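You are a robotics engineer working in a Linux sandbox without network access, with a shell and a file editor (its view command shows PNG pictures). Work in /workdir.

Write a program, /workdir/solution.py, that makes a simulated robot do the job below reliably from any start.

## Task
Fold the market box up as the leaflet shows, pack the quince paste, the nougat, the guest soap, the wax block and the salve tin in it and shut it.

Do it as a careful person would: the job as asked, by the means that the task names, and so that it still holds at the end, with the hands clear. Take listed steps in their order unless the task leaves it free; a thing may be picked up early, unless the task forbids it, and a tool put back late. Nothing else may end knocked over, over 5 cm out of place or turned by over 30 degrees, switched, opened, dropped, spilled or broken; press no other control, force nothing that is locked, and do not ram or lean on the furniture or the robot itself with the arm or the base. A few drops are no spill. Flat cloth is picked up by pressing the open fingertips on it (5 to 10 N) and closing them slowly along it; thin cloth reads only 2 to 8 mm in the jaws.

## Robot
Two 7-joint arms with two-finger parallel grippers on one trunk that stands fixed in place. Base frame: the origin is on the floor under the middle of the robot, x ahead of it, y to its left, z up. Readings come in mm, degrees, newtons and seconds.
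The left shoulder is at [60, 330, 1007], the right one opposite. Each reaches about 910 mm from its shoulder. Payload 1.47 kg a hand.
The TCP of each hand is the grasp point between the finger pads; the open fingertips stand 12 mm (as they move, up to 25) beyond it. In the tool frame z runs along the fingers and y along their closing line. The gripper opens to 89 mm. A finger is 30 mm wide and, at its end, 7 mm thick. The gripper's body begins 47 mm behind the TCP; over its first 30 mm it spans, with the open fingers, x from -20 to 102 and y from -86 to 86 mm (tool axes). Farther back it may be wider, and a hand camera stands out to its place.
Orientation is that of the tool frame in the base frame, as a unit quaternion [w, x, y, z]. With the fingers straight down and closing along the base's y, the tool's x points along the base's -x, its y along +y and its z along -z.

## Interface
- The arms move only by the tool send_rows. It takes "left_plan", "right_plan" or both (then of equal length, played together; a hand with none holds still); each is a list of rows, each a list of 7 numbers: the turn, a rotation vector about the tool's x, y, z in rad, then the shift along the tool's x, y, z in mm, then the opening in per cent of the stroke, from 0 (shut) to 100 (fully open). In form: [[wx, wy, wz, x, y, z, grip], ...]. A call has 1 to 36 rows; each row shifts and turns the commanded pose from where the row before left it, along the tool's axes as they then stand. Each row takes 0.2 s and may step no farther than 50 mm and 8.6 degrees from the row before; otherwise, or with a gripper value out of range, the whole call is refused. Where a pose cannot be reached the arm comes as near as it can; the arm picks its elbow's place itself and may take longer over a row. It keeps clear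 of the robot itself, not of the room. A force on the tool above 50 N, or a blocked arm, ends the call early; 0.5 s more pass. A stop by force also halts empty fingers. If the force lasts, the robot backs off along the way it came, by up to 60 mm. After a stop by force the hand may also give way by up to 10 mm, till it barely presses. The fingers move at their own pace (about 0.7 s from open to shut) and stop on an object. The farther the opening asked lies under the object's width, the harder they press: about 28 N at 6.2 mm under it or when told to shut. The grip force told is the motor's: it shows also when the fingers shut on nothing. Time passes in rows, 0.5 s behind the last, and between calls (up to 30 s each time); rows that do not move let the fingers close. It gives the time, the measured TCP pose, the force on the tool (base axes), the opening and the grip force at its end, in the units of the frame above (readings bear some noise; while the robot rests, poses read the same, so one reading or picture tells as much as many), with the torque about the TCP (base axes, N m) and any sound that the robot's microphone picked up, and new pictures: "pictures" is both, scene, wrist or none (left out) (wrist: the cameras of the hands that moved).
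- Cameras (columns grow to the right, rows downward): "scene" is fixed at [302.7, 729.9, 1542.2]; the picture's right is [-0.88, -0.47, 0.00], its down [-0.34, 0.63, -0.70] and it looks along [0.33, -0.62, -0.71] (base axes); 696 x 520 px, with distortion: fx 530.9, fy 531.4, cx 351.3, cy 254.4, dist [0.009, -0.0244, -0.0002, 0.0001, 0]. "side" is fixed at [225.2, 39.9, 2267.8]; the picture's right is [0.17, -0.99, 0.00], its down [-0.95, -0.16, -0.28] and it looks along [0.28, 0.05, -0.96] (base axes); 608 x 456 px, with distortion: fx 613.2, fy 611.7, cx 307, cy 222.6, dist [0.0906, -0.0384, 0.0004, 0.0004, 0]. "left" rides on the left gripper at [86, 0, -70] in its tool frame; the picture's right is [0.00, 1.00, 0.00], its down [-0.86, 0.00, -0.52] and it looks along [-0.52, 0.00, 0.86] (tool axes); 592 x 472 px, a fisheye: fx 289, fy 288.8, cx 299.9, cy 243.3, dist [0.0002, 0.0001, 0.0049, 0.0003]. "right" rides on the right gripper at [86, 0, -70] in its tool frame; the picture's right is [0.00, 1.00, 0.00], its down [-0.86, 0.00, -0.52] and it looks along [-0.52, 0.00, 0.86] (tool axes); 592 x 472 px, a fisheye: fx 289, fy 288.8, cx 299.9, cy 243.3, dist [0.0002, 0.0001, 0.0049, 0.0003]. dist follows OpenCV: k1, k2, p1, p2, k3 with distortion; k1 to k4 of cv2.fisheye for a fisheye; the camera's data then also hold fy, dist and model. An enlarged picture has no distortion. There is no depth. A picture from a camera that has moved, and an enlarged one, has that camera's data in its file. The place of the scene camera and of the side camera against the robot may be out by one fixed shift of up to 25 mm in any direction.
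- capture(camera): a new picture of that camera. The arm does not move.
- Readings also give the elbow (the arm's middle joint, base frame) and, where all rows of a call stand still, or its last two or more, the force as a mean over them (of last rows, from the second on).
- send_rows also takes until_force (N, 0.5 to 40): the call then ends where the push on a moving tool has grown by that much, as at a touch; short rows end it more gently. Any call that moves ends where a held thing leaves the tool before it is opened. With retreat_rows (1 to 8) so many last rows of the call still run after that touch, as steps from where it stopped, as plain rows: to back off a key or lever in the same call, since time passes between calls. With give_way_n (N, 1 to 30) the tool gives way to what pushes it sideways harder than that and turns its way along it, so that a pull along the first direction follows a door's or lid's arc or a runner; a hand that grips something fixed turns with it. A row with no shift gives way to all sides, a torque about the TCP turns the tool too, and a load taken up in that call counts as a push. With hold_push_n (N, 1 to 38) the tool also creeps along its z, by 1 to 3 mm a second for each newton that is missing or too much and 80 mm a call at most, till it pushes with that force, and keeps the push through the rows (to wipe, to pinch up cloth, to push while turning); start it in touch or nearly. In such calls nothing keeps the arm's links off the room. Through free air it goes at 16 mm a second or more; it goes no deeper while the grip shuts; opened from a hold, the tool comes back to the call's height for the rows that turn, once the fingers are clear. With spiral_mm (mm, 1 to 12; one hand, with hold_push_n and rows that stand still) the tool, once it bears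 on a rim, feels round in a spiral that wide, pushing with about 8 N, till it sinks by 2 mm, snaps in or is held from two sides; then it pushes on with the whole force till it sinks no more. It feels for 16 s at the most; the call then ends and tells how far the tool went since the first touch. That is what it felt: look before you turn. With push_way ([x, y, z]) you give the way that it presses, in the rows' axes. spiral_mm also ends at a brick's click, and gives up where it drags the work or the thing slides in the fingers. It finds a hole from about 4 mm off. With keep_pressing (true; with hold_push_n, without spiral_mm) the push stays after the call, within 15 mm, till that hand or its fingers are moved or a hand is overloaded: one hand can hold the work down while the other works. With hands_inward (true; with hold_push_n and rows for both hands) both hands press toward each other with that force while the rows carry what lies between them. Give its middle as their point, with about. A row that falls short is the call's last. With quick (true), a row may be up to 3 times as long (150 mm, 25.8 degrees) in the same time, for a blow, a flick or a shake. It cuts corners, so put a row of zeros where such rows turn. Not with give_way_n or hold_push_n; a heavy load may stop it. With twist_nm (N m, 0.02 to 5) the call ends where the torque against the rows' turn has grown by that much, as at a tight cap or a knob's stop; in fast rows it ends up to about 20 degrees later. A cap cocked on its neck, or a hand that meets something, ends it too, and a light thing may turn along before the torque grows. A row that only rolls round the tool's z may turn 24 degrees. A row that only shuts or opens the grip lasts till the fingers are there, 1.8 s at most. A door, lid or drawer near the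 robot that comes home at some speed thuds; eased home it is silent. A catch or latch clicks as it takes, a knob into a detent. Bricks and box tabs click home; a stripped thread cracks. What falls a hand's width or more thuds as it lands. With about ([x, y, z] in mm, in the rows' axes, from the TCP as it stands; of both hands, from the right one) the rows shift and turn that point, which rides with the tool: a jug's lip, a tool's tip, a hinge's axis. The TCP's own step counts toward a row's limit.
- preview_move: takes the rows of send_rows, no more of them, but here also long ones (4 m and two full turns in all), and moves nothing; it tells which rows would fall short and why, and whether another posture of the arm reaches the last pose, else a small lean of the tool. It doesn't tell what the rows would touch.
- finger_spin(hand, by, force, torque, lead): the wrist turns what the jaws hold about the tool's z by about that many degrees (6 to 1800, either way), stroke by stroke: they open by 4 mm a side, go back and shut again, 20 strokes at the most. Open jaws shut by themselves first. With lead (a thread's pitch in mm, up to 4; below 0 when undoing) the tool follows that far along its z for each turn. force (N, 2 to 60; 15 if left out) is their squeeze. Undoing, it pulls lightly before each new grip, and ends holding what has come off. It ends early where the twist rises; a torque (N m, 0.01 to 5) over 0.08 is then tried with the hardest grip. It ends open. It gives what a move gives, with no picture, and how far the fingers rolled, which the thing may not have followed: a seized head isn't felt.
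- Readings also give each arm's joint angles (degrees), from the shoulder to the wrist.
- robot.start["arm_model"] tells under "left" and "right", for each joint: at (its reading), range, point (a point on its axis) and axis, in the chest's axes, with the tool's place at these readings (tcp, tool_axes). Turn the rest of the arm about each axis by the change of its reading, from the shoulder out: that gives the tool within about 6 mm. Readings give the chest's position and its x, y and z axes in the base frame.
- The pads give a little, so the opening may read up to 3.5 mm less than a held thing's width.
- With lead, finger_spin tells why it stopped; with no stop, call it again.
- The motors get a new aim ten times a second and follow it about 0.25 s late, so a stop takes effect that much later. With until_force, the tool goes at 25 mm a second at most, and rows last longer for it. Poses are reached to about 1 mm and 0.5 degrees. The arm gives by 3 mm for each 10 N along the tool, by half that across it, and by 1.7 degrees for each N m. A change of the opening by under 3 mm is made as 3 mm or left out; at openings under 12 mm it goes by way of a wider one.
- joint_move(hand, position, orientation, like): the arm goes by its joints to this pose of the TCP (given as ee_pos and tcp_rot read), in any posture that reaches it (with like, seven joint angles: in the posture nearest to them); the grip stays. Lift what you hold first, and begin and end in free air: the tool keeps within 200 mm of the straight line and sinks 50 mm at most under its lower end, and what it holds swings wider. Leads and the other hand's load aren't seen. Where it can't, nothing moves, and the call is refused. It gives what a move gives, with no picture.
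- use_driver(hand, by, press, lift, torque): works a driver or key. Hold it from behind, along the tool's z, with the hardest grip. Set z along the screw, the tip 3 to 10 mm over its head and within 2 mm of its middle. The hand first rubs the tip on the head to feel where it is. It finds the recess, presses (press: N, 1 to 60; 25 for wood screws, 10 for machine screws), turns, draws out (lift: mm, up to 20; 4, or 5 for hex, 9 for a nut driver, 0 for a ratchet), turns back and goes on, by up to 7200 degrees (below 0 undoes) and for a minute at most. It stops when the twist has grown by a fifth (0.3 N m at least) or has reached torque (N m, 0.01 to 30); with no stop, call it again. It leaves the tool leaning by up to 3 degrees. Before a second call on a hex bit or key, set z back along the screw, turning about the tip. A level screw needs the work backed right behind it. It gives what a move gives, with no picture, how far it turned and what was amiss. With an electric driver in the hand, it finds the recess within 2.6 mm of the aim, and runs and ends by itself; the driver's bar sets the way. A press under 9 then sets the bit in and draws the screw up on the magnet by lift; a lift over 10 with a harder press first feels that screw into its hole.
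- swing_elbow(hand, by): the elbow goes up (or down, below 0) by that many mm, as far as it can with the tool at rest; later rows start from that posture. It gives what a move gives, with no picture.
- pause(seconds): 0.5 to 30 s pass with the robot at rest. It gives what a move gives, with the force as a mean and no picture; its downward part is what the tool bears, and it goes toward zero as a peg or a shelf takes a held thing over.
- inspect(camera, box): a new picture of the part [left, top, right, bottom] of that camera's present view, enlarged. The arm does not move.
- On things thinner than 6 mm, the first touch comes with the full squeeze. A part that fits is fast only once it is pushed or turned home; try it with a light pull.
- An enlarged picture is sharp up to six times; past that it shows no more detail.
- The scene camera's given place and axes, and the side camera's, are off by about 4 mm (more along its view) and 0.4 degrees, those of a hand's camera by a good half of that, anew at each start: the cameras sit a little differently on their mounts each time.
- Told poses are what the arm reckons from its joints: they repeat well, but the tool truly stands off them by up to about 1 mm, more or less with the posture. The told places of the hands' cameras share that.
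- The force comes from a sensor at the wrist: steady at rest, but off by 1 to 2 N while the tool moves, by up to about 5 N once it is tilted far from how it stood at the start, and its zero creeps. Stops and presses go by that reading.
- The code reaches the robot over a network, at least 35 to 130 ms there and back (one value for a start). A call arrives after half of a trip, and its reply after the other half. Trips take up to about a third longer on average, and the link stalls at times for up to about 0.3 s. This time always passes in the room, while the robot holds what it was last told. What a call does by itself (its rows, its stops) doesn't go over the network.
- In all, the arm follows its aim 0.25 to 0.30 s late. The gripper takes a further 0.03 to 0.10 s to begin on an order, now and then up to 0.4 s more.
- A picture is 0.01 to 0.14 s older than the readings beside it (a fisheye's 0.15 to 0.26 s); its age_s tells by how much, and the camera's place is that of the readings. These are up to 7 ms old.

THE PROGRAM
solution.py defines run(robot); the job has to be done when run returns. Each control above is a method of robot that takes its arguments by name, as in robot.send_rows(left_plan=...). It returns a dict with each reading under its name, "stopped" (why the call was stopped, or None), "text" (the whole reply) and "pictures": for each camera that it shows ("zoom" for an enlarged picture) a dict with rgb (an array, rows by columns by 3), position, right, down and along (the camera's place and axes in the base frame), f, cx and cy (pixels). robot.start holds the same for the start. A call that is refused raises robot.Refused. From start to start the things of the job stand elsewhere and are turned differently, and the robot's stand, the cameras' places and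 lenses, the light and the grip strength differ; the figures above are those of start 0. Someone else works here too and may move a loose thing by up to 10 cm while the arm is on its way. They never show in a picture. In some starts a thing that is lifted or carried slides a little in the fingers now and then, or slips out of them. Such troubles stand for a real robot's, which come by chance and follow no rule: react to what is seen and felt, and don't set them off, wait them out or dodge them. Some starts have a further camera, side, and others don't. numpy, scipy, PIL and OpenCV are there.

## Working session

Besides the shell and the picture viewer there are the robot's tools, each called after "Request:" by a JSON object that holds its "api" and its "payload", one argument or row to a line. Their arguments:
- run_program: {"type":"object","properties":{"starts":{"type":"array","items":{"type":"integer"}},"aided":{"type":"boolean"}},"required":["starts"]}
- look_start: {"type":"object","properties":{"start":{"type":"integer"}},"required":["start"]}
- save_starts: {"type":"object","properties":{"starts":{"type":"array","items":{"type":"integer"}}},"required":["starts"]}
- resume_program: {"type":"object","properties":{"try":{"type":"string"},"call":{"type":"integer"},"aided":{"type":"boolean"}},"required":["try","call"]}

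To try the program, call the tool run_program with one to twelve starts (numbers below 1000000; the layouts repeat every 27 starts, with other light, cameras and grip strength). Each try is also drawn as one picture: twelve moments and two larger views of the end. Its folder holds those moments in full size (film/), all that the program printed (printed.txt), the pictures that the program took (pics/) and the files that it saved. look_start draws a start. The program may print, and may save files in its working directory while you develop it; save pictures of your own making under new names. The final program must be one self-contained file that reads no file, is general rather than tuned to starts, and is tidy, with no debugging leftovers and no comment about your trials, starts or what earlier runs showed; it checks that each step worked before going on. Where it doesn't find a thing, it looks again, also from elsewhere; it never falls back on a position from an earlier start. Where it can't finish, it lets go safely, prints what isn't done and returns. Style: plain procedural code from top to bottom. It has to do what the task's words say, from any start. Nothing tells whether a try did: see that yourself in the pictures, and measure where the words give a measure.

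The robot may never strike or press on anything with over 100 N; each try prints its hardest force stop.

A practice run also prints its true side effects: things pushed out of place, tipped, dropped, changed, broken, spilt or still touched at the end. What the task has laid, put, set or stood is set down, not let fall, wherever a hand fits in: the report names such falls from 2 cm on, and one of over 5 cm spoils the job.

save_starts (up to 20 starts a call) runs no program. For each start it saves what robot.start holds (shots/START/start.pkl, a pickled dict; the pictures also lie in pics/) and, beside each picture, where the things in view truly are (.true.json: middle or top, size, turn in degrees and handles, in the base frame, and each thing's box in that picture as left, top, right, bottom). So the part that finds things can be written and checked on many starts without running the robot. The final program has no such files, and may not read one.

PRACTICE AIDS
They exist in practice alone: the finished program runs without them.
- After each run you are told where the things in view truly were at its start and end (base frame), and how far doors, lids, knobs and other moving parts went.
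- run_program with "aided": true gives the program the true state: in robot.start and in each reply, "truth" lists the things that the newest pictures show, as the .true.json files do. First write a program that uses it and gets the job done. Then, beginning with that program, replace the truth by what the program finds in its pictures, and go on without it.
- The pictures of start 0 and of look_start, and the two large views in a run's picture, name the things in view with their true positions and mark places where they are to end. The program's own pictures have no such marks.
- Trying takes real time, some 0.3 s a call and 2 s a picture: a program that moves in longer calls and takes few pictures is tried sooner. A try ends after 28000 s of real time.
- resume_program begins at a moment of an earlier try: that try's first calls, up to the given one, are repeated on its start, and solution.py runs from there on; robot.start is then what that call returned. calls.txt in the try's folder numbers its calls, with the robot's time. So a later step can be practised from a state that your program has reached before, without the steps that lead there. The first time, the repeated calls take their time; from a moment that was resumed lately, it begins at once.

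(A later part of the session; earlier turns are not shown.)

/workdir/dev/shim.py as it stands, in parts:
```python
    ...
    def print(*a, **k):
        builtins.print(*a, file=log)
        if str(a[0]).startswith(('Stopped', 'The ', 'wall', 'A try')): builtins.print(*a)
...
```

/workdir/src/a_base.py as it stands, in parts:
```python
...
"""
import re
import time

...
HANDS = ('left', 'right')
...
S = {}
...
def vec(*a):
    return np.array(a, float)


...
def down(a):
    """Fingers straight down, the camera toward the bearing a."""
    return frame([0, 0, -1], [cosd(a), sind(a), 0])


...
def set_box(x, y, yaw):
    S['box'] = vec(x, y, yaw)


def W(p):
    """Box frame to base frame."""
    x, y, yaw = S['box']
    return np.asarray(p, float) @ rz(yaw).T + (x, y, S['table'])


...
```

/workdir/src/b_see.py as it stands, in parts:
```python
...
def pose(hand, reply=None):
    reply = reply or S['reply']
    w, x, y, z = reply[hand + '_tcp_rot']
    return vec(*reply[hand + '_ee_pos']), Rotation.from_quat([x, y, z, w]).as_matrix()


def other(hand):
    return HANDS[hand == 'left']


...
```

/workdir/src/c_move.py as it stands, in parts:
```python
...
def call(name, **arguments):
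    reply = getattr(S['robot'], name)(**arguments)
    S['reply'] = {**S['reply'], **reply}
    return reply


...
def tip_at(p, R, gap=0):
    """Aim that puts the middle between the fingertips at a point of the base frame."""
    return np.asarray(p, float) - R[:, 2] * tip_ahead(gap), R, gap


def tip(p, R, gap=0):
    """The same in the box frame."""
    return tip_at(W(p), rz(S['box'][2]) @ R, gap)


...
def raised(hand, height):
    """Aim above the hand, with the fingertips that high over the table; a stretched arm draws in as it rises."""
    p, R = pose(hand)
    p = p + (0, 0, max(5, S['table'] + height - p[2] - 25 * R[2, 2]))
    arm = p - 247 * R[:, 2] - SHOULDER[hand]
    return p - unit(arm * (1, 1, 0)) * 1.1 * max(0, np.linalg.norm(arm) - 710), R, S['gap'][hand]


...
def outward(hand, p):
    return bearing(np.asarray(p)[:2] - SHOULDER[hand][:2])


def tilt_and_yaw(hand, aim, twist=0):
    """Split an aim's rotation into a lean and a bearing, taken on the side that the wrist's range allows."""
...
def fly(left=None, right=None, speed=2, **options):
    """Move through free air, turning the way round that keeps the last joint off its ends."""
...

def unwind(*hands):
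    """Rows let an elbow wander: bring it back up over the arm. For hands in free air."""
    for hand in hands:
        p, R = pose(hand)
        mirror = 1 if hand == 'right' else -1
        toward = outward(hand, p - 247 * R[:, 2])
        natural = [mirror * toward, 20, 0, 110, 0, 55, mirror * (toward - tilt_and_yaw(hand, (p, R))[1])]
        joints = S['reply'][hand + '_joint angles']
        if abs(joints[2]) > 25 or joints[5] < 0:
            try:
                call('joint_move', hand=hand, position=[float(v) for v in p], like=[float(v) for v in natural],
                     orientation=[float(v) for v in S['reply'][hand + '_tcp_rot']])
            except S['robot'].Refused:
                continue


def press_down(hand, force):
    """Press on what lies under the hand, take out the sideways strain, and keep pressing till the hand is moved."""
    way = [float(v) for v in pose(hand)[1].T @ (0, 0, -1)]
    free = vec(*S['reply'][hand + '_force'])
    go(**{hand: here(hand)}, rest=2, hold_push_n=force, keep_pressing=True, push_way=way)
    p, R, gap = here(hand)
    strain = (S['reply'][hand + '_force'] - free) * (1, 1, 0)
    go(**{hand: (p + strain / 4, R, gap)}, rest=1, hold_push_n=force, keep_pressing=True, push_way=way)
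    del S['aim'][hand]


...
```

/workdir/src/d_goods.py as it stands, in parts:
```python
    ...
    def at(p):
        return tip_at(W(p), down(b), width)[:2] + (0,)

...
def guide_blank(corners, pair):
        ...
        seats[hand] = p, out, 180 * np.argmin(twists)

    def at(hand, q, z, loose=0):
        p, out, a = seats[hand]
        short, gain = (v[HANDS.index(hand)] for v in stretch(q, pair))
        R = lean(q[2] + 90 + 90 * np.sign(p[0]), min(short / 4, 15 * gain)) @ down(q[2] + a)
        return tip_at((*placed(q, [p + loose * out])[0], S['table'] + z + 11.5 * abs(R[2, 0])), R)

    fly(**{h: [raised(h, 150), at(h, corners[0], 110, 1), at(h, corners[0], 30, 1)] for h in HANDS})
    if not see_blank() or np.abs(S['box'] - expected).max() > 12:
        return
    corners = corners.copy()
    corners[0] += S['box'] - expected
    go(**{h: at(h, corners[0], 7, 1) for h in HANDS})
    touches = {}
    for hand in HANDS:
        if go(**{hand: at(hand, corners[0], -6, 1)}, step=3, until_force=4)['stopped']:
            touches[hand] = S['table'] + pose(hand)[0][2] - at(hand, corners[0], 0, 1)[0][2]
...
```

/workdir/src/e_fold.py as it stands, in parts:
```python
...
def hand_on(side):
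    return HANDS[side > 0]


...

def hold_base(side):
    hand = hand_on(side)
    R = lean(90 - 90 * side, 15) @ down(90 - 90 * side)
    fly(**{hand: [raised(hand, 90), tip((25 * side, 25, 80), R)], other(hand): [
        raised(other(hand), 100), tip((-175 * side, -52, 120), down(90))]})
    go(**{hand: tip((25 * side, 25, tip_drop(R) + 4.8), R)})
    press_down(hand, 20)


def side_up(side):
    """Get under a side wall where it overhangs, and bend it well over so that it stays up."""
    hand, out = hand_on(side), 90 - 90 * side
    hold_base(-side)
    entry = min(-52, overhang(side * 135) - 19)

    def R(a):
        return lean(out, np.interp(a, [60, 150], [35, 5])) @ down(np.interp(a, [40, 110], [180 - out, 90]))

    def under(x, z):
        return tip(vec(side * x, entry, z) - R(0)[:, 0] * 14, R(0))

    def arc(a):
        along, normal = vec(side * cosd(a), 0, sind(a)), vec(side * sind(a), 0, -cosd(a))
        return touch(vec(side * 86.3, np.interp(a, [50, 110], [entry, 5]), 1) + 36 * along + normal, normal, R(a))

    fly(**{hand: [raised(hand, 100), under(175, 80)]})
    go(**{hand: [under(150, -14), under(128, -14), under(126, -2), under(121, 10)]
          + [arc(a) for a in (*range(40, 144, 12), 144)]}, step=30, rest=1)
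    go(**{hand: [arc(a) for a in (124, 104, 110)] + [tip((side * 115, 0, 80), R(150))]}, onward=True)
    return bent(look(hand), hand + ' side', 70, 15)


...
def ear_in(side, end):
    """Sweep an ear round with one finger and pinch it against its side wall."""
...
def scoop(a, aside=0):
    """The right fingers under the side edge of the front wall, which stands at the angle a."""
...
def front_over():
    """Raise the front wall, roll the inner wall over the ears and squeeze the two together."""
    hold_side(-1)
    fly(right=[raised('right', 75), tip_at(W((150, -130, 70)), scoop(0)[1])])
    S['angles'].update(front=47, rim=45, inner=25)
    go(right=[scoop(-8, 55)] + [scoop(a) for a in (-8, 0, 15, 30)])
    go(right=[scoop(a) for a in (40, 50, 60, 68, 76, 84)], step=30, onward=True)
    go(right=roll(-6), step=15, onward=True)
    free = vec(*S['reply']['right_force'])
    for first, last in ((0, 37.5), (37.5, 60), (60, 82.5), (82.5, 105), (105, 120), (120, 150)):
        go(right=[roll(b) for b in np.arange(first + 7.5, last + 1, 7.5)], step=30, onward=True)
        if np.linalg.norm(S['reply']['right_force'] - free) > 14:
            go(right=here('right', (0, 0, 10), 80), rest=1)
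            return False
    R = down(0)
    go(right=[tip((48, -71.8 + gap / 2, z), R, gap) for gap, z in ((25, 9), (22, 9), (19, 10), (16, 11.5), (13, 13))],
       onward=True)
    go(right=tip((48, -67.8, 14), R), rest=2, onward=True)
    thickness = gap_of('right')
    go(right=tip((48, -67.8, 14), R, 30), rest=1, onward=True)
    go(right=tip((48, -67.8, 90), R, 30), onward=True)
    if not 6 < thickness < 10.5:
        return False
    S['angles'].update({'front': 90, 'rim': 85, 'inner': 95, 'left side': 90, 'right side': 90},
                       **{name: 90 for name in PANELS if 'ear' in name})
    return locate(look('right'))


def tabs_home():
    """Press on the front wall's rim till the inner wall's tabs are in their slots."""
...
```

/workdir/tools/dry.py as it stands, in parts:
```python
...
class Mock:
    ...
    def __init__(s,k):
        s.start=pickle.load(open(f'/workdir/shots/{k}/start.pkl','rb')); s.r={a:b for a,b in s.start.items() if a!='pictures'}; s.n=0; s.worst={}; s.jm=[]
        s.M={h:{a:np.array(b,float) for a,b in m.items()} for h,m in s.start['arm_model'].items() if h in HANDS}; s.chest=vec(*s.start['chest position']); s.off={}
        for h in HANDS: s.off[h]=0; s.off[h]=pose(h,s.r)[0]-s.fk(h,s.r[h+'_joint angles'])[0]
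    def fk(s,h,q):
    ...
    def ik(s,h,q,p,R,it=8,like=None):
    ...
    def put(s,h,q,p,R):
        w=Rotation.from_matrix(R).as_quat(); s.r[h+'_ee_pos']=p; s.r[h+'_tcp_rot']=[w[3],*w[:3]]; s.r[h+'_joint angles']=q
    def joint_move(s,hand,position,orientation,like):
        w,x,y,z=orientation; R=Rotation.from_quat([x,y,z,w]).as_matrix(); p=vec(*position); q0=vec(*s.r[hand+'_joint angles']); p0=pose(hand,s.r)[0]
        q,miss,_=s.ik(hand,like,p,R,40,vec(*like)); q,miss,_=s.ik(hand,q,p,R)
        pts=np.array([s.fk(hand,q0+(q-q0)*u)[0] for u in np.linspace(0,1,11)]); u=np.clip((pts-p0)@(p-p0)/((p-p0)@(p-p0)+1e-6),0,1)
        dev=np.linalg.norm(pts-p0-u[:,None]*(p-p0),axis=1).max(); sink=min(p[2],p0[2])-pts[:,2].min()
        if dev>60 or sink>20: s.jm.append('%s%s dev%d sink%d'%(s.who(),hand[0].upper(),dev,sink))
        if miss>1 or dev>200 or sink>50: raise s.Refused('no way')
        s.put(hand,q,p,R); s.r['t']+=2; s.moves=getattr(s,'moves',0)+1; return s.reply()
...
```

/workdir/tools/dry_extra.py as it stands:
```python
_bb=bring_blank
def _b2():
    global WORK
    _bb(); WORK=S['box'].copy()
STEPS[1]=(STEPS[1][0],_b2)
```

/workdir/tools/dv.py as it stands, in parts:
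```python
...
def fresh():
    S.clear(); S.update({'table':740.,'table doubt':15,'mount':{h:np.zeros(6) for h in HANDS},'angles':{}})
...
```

```bash
cd /workdir && cat > tools/t9.py <<'E'
import sys; args=sys.argv[1:]; sys.argv=sys.argv[:1]
exec(open('/workdir/tools/dry.py').read())
def posture(hand,swing):
    p,R=pose(hand); m=1 if hand=='right' else -1; t=outward(hand,p-247*R[:,2])
    like=[m*t-swing,20+abs(swing)/4,swing,110,0,55,m*(t-tilt_and_yaw(hand,(p,R))[1])]
    mk=S['robot']; q,miss,_=mk.ik(hand,like,p,R,40,vec(*like)); q,miss,_=mk.ik(hand,q,p,R); mk.put(hand,q,p,R); S['reply'].update(mk.r); return q
def note(s,h,q,miss): s.Q.setdefault(h,[]).append(np.r_[q,miss])
Mock.note=note
def trial(kind,hand,x,y,swing):
    m=Mock(0); m.Q={}; fresh(); S.update(robot=m,reply=dict(m.start),aim={},gap={h:0 for h in HANDS},edge=[x-25,0]); set_box(x,y,-90)
    side=1 if hand=='right' else -1
    a=tip((side*140,0,200),down(90),0)
    m.put(hand,m.r[hand+'_joint angles'],a[0],a[1]); S['reply'].update(m.r); q0=posture(hand,swing)
    if kind=='side':
        side_up(side); ear_in(side,-1); ear_in(side,1)
    else:
        front_over(); tabs_home()
    Q=np.array(m.Q[hand])
    return '%4d..%4d J2>%3d J4<%3d J6>%3d J7<%3d%s'%(Q[:,0].min(),Q[:,0].max(),Q[:,1].min(),Q[:,3].max(),Q[:,5].min(),abs(Q[:,6]).max(),' MISS' if Q[:,7].max()>2 else '')
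hold_base=hold_side=lambda s:None
for kind,hand in (('side','left'),('side','right'),('front','right')):
  for x,y in eval(args[0]):
    print(kind,hand,x,y,' | '.join('%d: '%sw+trial(kind,hand,x,y,sw) for sw in eval(args[1])))
E
python3 tools/t9.py "[(392,40),(392,90),(428,40),(428,90),(470,40),(520,10)]" "(-40,0,40,80)"
```

```text
side left 392 40 -40:   55.. 158 J2>-53 J4<166 J6>  8 J7< 76 | 0:   24.. 109 J2>-34 J4<169 J6>  8 J7<129 | 40:   -6..  37 J2>-29 J4<170 J6> 22 J7<155 | 80: -113.. -47 J2> 39 J4<163 J6> 52 J7< 91
side left 392 90 -40:   45.. 132 J2>-55 J4<173 J6> 17 J7< 82 | 0:   16..  99 J2>-38 J4<173 J6> 17 J7<134 | 40:  -12..  25 J2>-35 J4<174 J6> 22 J7<157 | 80: -120.. -56 J2> 43 J4<167 J6> 60 J7< 83
side left 428 40 -40:   56.. 163 J2>-45 J4<163 J6>  9 J7< 85 | 0:   22..  84 J2>-26 J4<163 J6> 23 J7<154 | 40:  -12..  28 J2>-21 J4<164 J6> 22 J7<151 | 80: -105.. -40 J2> 33 J4<158 J6> 45 J7< 83
side left 428 90 -40:   47.. 149 J2>-46 J4<165 J6> 17 J7< 91 | 0:   15..  69 J2>-29 J4<167 J6> 23 J7<157 | 40:  -17..  18 J2>-26 J4<168 J6> 22 J7<153 | 80: -112.. -49 J2> 36 J4<161 J6> 50 J7< 76
side left 470 40 -40:   58.. 172 J2>-37 J4<157 J6> 12 J7<105 | 0:   19..  58 J2>-15 J4<157 J6> 24 J7<149 | 40:  -18..  21 J2>-13 J4<157 J6> 24 J7<145 | 80:  -97.. -28 J2> 23 J4<153 J6> 35 J7< 66
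side left 520 10 -40:   42.. 128 J2>  0 J4<144 J6> 31 J7<145 | 0:    8..  50 J2> -2 J4<145 J6> 27 J7<141 | 40:  -33..  22 J2> -2 J4<145 J6> 23 J7<130 | 80:  -83.. -11 J2> -6 J4<144 J6> 24 J7< 59
side right 392 40 -40:   69.. 170 J2>-45 J4<166 J6> -5 J7< 70 | 0:   34.. 172 J2>-33 J4<165 J6>  1 J7<142 | 40:    0..  49 J2>-20 J4<162 J6> 22 J7<151 | 80:  -96.. -30 J2> 31 J4<160 J6> 37 J7< 99
side right 392 90 -40:   76.. 171 J2>-39 J4<164 J6>-10 J7< 71 | 0:   40.. 124 J2>-19 J4<160 J6> 25 J7<147 | 40:    2..  53 J2>-16 J4<159 J6> 19 J7<149 | 80:  -83.. -18 J2> 24 J4<158 J6> 25 J7< 99
side right 428 40 -40:   68.. 172 J2>-40 J4<159 J6>  0 J7< 83 | 0:   32..  87 J2>-16 J4<156 J6> 24 J7<148 | 40:   -5..  39 J2>-13 J4<156 J6> 23 J7<147 | 80:  -90.. -23 J2> 24 J4<154 J6> 30 J7< 86
side right 428 90 -40:   70.. 172 J2>-40 J4<158 J6> -4 J7< 90 | 0:   36..  84 J2> -9 J4<153 J6> 26 J7<145 | 40:   -2..  48 J2>-10 J4<152 J6> 20 J7<145 | 80:  -78..  -4 J2> 15 J4<153 J6> 14 J7< 78
side right 470 40 -40:   68.. 174 J2>-43 J4<149 J6>  8 J7<120 | 0:   27..  66 J2> -6 J4<149 J6> 26 J7<144 | 40:  -12..  34 J2> -6 J4<149 J6> 24 J7<141 | 80: -117.. -14 J2>-45 J4<149 J6> 17 J7< 55
side right 520 10 -40:   43.. 107 J2> -6 J4<142 J6> 32 J7<144 | 0:    9..  52 J2> -1 J4<143 J6> 27 J7<140 | 40:  -33..  26 J2> -1 J4<143 J6> 21 J7<128 | 80:  -80..  -7 J2> -2 J4<143 J6> 23 J7< 58
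front right 392 40 -40:   61.. 174 J2>-78 J4<180 J6>-34 J7<161 | 0:   33..  83 J2>-30 J4<175 J6>  0 J7<151 | 40:    0..  29 J2>-30 J4<174 J6>  0 J7<149 | 80: -106..  -8 J2>-16 J4<180 J6>-32 J7<164
front right 392 90 -40:   72.. 175 J2>-80 J4<177 J6>-40 J7<175 MISS | 0:   39.. 156 J2>-22 J4<169 J6>  1 J7<142 | 40:    2..  93 J2>-24 J4<170 J6> -1 J7<151 | 80:  -90..  56 J2>  0 J4<179 J6>-36 J7<152
front right 428 40 -40:   64.. 174 J2>-77 J4<172 J6>-28 J7<162 | 0:   30..  93 J2>-21 J4<168 J6>  3 J7<145 | 40:   -5..  53 J2>-22 J4<167 J6>  1 J7<140 | 80:  -99..  21 J2> -4 J4<175 J6>-23 J7<148
front right 428 90 -40:   73.. 175 J2>-83 J4<168 J6>-36 J7<175 | 0:   36.. 119 J2>-15 J4<164 J6>  4 J7<134 | 40:   -3..  89 J2>-17 J4<164 J6>  0 J7<141 | 80:  -86..  56 J2>  2 J4<172 J6>-28 J7<145
front right 470 40 -40:   66.. 174 J2>-45 J4<161 J6>  0 J7<159 | 0:   27..  93 J2>-12 J4<160 J6>  6 J7<130 | 40:  -12..  62 J2>-14 J4<159 J6>  3 J7<132 | 80:  -92..  36 J2>  1 J4<166 J6>-15 J7<137
front right 520 10 -40:   54.. 115 J2> -7 J4<151 J6> 20 J7< 98 | 0:   16..  78 J2> -4 J4<151 J6> 10 J7<117 | 40:  -24..  52 J2> -5 J4<151 J6>  7 J7<123 | 80:  -89..  32 J2>  4 J4<157 J6> -6 J7<128
```

```bash
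cd /workdir && python3 - <<'E'
def sub(f,a,b):
    s=open(f).read(); assert s.count(a)==1,(f,a,s.count(a)); open(f,'w').write(s.replace(a,b))
c='/workdir/src/c_move.py'; e='/workdir/src/e_fold.py'; d='/workdir/src/d_goods.py'
sub(c,"natural = [mirror * toward, 20, 0, 110, 0, 55,","natural = [mirror * toward - 30, 28, 30, 110, 0, 55,")
sub(c,"if abs(joints[2]) > 25 or joints[5] < 0:","if abs(joints[2] - 25) > 20 or joints[5] < 0:")
sub(c,"bring it back up over the arm.","bring it back, high and a little outward.")
sub(e,'''    fly(**{hand: [raised(hand, 90), tip((25 * side, 25, 80), R)], other(hand): [
        raised(other(hand), 100), tip((-175 * side, -52, 120), down(90))]})
''','''    fly(**{hand: [raised(hand, 90), tip((25 * side, 25, 80), R)], other(hand): ready(-side)})
    unwind(other(hand))
''')
sub(e,'''def hold_base(side):''','''def ready(side):
    """The way to where a hand waits, over its side of the box."""
    return [raised(hand_on(side), 100), tip((side * 160, 0, 150), down(90))]


def hold_base(side):''')
sub(e,"fly(**{hand: [raised(hand, 100), under(175, 80)]})","fly(**{hand: under(175, 80)})")
sub(e,'''    fly(right=[raised('right', 75), tip_at(W((150, -130, 70)), scoop(0)[1])])
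''','''    fly(right=ready(1))
    unwind('right')
    fly(right=tip_at(W((150, -130, 70)), scoop(0)[1]))
''')
E
(python3 tools/dry.py 0 1 2 3 4 5 6 8 9 10 11 12 13 > /tmp/d1 &  python3 tools/dry.py 14 15 16 17 18 19 20 21 22 23 24 25 26 > /tmp/d2; wait; cat /tmp/d1 /tmp/d2 | cut -c1-330)
```

```text
0 x407 y40 n 277 t375 jm 8 | front_overR:J6=-1
1 x405 y78 n 275 t373 jm 5 from_aboveR dev49 sink48 | survey_viewsL:J7=174 front_overR:J6=-1
2 x409 y52 n 275 t377 jm 7 survey_viewsL dev68 sink66 survey_viewsR dev56 sink54 survey_viewsL dev77 sink75 survey_viewsR dev57 sink56 from_aboveR dev26 sink26 | guide_blankL:J1=173 bring_blankL:J1=150 front_overR:J6=-1
3 x451 y40 n 296 t392 jm 6 survey_viewsL dev46 sink45 from_aboveR dev28 sink28 | front_overR:J6=-4 shift_goodR:J6=10 set_downR:J6=10 takeR:J6=-4
4 x359 y40 n 264 t358 jm 6 survey_viewsR dev51 sink50 survey_viewsR dev51 sink50 hold_baseR dev96 sink89 | guide_blankR:J1=167 bring_blankR:J1=175 hold_baseR:J1=175 press_downR:J1=175 side_upR:J1=175 hold_sideR:J1=158 pinch_wallR:J1=168 let_goR:J1=168 ear_inR:J1=170 front_overR:J4=175,J6=1
5 x365 y73 n 271 t369 jm 3 survey_viewsR dev46 sink46 hold_baseL dev132 sink115 from_aboveR dev78 sink76 from_aboveR dev254 sink208 from_aboveL dev58 sink58 from_aboveR dev210 sink184 from_aboveL dev66 sink66 from_aboveR dev216 sink188 | front_overR:J6=1
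6 x451 y40 n 296 t387 jm 6 survey_viewsL dev50 sink49 hold_baseL dev44 sink42 from_aboveR dev27 sink27 | front_overR:J6=-4
8 x461 y76 n 295 t393 jm 4 survey_viewsL dev63 sink61 survey_viewsL dev69 sink67 from_aboveR dev36 sink36 | front_overR:J6=-4
9 x497 y40 n 305 t400 jm 5 from_aboveR dev29 sink28 | 
10 x459 y25 n 275 t376 jm 6 from_aboveR dev24 sink24 | front_overR:J6=-4
11 x357 y40 n 267 t361 jm 9 survey_viewsR dev39 sink38 | front_overR:J4=176,J6=1
12 x499 y39 n 297 t391 jm 7 survey_viewsR dev22 sink22 from_aboveR dev29 sink29 | shift_goodL:J6=-1 set_downL:J6=-1
13 x457 y40 n 275 t370 jm 6 from_aboveR dev30 sink30 | front_overR:J6=-4
14 x443 y40 n 284 t380 jm 4 from_aboveR dev27 sink27 | front_overR:J6=-3
15 x451 y40 n 284 t376 jm 4 survey_viewsL dev24 sink24 survey_viewsR dev53 sink52 survey_viewsR dev54 sink53 hold_baseR dev204 sink0 front_overR dev266 sink0 from_aboveR dev229 sink0 from_aboveR dev170 sink0 | guide_blankR:J1=175 bring_blankR:J1=152 hold_baseR:J1=155 press_downR:J1=155 side_upR:J1=144 hold_sideR:J1=146 pinch_wal
16 x457 y71 n 295 t381 jm 4 survey_viewsR dev76 sink74 survey_viewsR dev81 sink77 hold_baseR dev39 sink37 from_aboveR dev37 sink36 | front_overR:J6=-4
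17 x503 y30 n 309 t402 jm 6 from_aboveR dev28 sink28 | shift_goodL:J6=2 set_downL:J6=2
18 x411 y40 n 276 t370 jm 8 survey_viewsR dev49 sink48 | front_overR:J6=-1
19 x453 y40 n 295 t394 jm 5 survey_viewsL dev20 sink20 from_aboveR dev30 sink29 | front_overR:J6=-4
20 x491 y40 n 306 t393 jm 5 from_aboveR dev31 sink30 | 
21 x415 y46 n 285 t374 jm 6 survey_viewsR dev66 sink64 survey_viewsR dev68 sink66 hold_baseR dev57 sink54 front_overR dev52 sink50 from_aboveR dev100 sink0 | hold_baseR:J1=138 side_upR:J1=175 hold_sideR:J1=167 pinch_wallR:J1=174 let_goR:J1=174 ear_inR:J1=173 front_overR:J1=175,J6=1 tabs_homeR:J1=168 hold_trayR:J1=167 back_upR:J1
22 x407 y18 n 266 t362 jm 8 survey_viewsR dev44 sink44 | front_overR:J6=-1
23 x449 y80 n 295 t391 jm 5 hold_baseL dev56 sink54 from_aboveR dev38 sink37 | guide_blankL:J1=140 front_overR:J6=-4
24 x411 y36 n 306 t402 jm 6 survey_viewsR dev53 sink52 survey_viewsR dev54 sink53 hold_baseR dev68 sink65 front_overR dev70 sink66 from_aboveR dev76 sink0 | shift_goodR:J1=140 set_downR:J1=140 guide_blankR:J1=171 bring_blankR:J1=172 hold_baseR:J1=174 press_downR:J1=174 side_upR:J1=175 hold_sideR:J1=165 pinch_wallR:J1=172 let_goR
25 x363 y40 n 274 t366 jm 5 survey_viewsL dev31 sink31 survey_viewsR dev55 sink54 survey_viewsR dev56 sink55 hold_baseR dev102 sink95 | hold_baseR:J1=146 side_upR:J1=175 hold_sideR:J1=160 pinch_wallR:J1=169 let_goR:J1=169 ear_inR:J1=169 front_overR:J6=0 flap_inR:J7=173
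26 x407 y40 n 265 t357 jm 8 survey_viewsL dev20 sink20 survey_viewsR dev47 sink46 | front_overR:J6=-1
```

```bash
cd /workdir && python3 - <<'E'
def sub(f,a,b):
    s=open(f).read(); assert s.count(a)==1,(f,a,s.count(a)); open(f,'w').write(s.replace(a,b))
c='/workdir/src/c_move.py'; e='/workdir/src/e_fold.py'; d='/workdir/src/d_goods.py'
s=open(c).read(); a=s.index('def unwind('); b=s.index('def press_down(')
s=s[:a]+'''def unwind(*hands):
    """Rows let an elbow wander: bring it back, high and a little outward. For hands in free air."""
    for hand in hands:
        p, R = pose(hand)
        mirror = 1 if hand == 'right' else -1
        toward = outward(hand, p - 247 * R[:, 2])
        natural = vec(mirror * toward - 30, 28, 30, 110, 0, 55, mirror * (toward - tilt_and_yaw(hand, (p, R))[1]))
        target = dict(hand=hand, position=p.tolist(), orientation=vec(*S['reply'][hand + '_tcp_rot']).tolist())
        for share in (1, .5, 1, .3, .5, 1):
            joints = vec(*S['reply'][hand + '_joint angles'])
            if abs(joints[2] - 20) < 25:
                break
            with contextlib.suppress(S['robot'].Refused):
                call('joint_move', like=(joints + share * (natural - joints)).tolist(), **target)


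'''+s[b:]
open(c,'w').write(s)
sub('/workdir/src/a_base.py','import re\n','import contextlib\nimport re\n')
sub(d,'''    fly(**{h: [raised(h, 150), at(h, corners[0], 110, 1), at(h, corners[0], 30, 1)] for h in HANDS})
''','''    fly(**{h: [raised(h, 150), at(h, corners[0], 120, 1)] for h in HANDS})
    unwind(*HANDS)
    fly(**{h: at(h, corners[0], 30, 1) for h in HANDS})
''')
sub('/workdir/tools/dry.py',"('J2',","('J5',abs(q[4]),abs(q[4])>130),('J2',")
sub('/workdir/tools/dry.py',"q[5]<5)","q[5]<-5)")
sub('/workdir/tools/dry.py',"if dev>60 or sink>20:","if 90<dev<200 and sink<50:")
E
(python3 tools/dry.py 0 1 2 3 4 5 6 8 9 10 11 12 13 > /tmp/d1 &  python3 tools/dry.py 14 15 16 17 18 19 20 21 22 23 24 25 26 > /tmp/d2; wait; cat /tmp/d1 /tmp/d2 | cut -c1-250); V="front_over" python3 tools/dry.py 0 | cut -c20-70 | tr '\n' ' '
```

```text
0 x407 y40 n 276 t370 jm 5 | 
1 x405 y78 n 277 t374 jm 5 | survey_viewsL:J7=174
2 x409 y52 n 280 t382 jm 9 | 
3 x451 y40 n 300 t395 jm 7 | shift_goodR:J6=10 set_downR:J6=10
4 x359 y40 n 271 t369 jm 11 | front_overR:J4=175
5 x365 y73 n 279 t381 jm 8 | flap_inR:J7=175
6 x451 y40 n 299 t388 jm 6 | 
8 x461 y76 n 300 t398 jm 6 | 
9 x497 y40 n 308 t401 jm 5 | 
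10 x459 y25 n 277 t377 jm 6 | 
11 x357 y40 n 268 t360 jm 8 | front_overR:J4=176
12 x499 y39 n 300 t392 jm 7 | 
13 x457 y40 n 277 t371 jm 6 | 
14 x443 y40 n 285 t379 jm 3 | 
15 x451 y40 n 290 t385 jm 8 | 
16 x457 y71 n 299 t386 jm 6 | 
17 x503 y30 n 311 t403 jm 6 | 
18 x411 y40 n 278 t370 jm 7 | 
19 x453 y40 n 298 t395 jm 5 | 
20 x491 y40 n 310 t396 jm 6 | 
21 x415 y46 n 290 t380 jm 8 | 
22 x407 y18 n 266 t358 jm 6 | 
23 x449 y80 n 298 t393 jm 5 | 
24 x411 y36 n 310 t406 jm 7 | 
25 x363 y40 n 277 t369 jm 6 | flap_inR:J7=173
26 x407 y40 n 266 t356 jm 7 | 
 [ 65  -7 -34 132  -5  54  34]  [  7 -17  11 169  83  49  38]  [ 15   9  21 157 114  38  16]  [ 20  -6  31 154 111  15 -35]  [ 21  -7  31 156 108  14 -31]  [ 14   0  23 149  77  27 -29]  [ 16   3  25 147  87  19 -29]  [ 45   4   1 153   7   3  82]  [ 56   7  -9 144 -10  18 121]  [ 53  12  -7 134   2  33 119]  [ 55  15  -9 134   4  31 133]  [ 56  14  -9 135   4  31 135]  [ 56  14  -9 135   4  31 135]  [ 56  14  -9 135   4  31 135]  [ 57   4 -10 133   1  44 137] 70 jm 5 |  
```

```bash
cd /workdir && ls && wc -l src/*.py dev/*.py && cat tools/build.sh && ls tries 2>/dev/null | tail -20
```

```text
dev
pics
runs
shots
solution.py
src
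start0
tools
view
   191 src/a_base.py
   437 src/b_see.py
   252 src/c_move.py
   509 src/d_goods.py
   421 src/e_fold.py
    18 dev/e1.py
    47 dev/e2.py
    23 dev/e3.py
    18 dev/e4.py
    58 dev/lib0.py
   168 dev/lib1.py
   195 dev/lib2.py
     2 dev/m.py
    92 dev/s1.py
    73 dev/s2.py
    77 dev/s3.py
   112 dev/shim.py
    24 dev/x1.py
  2717 total
#!/bin/bash
# build.sh [dev settings] [experiment file]  (no argument: final program)
cd /workdir; cat src/[a-e]_*.py > solution.py
if [ -n "$1" ]; then cat dev/shim.py $2 >> solution.py; printf "SCENE=CHEAT=False; LAST=99; FROM=''; EXP=None\n$1\n" >> solution.py; fi
python3 -m py_compile solution.py && rm -rf __pycache__
```

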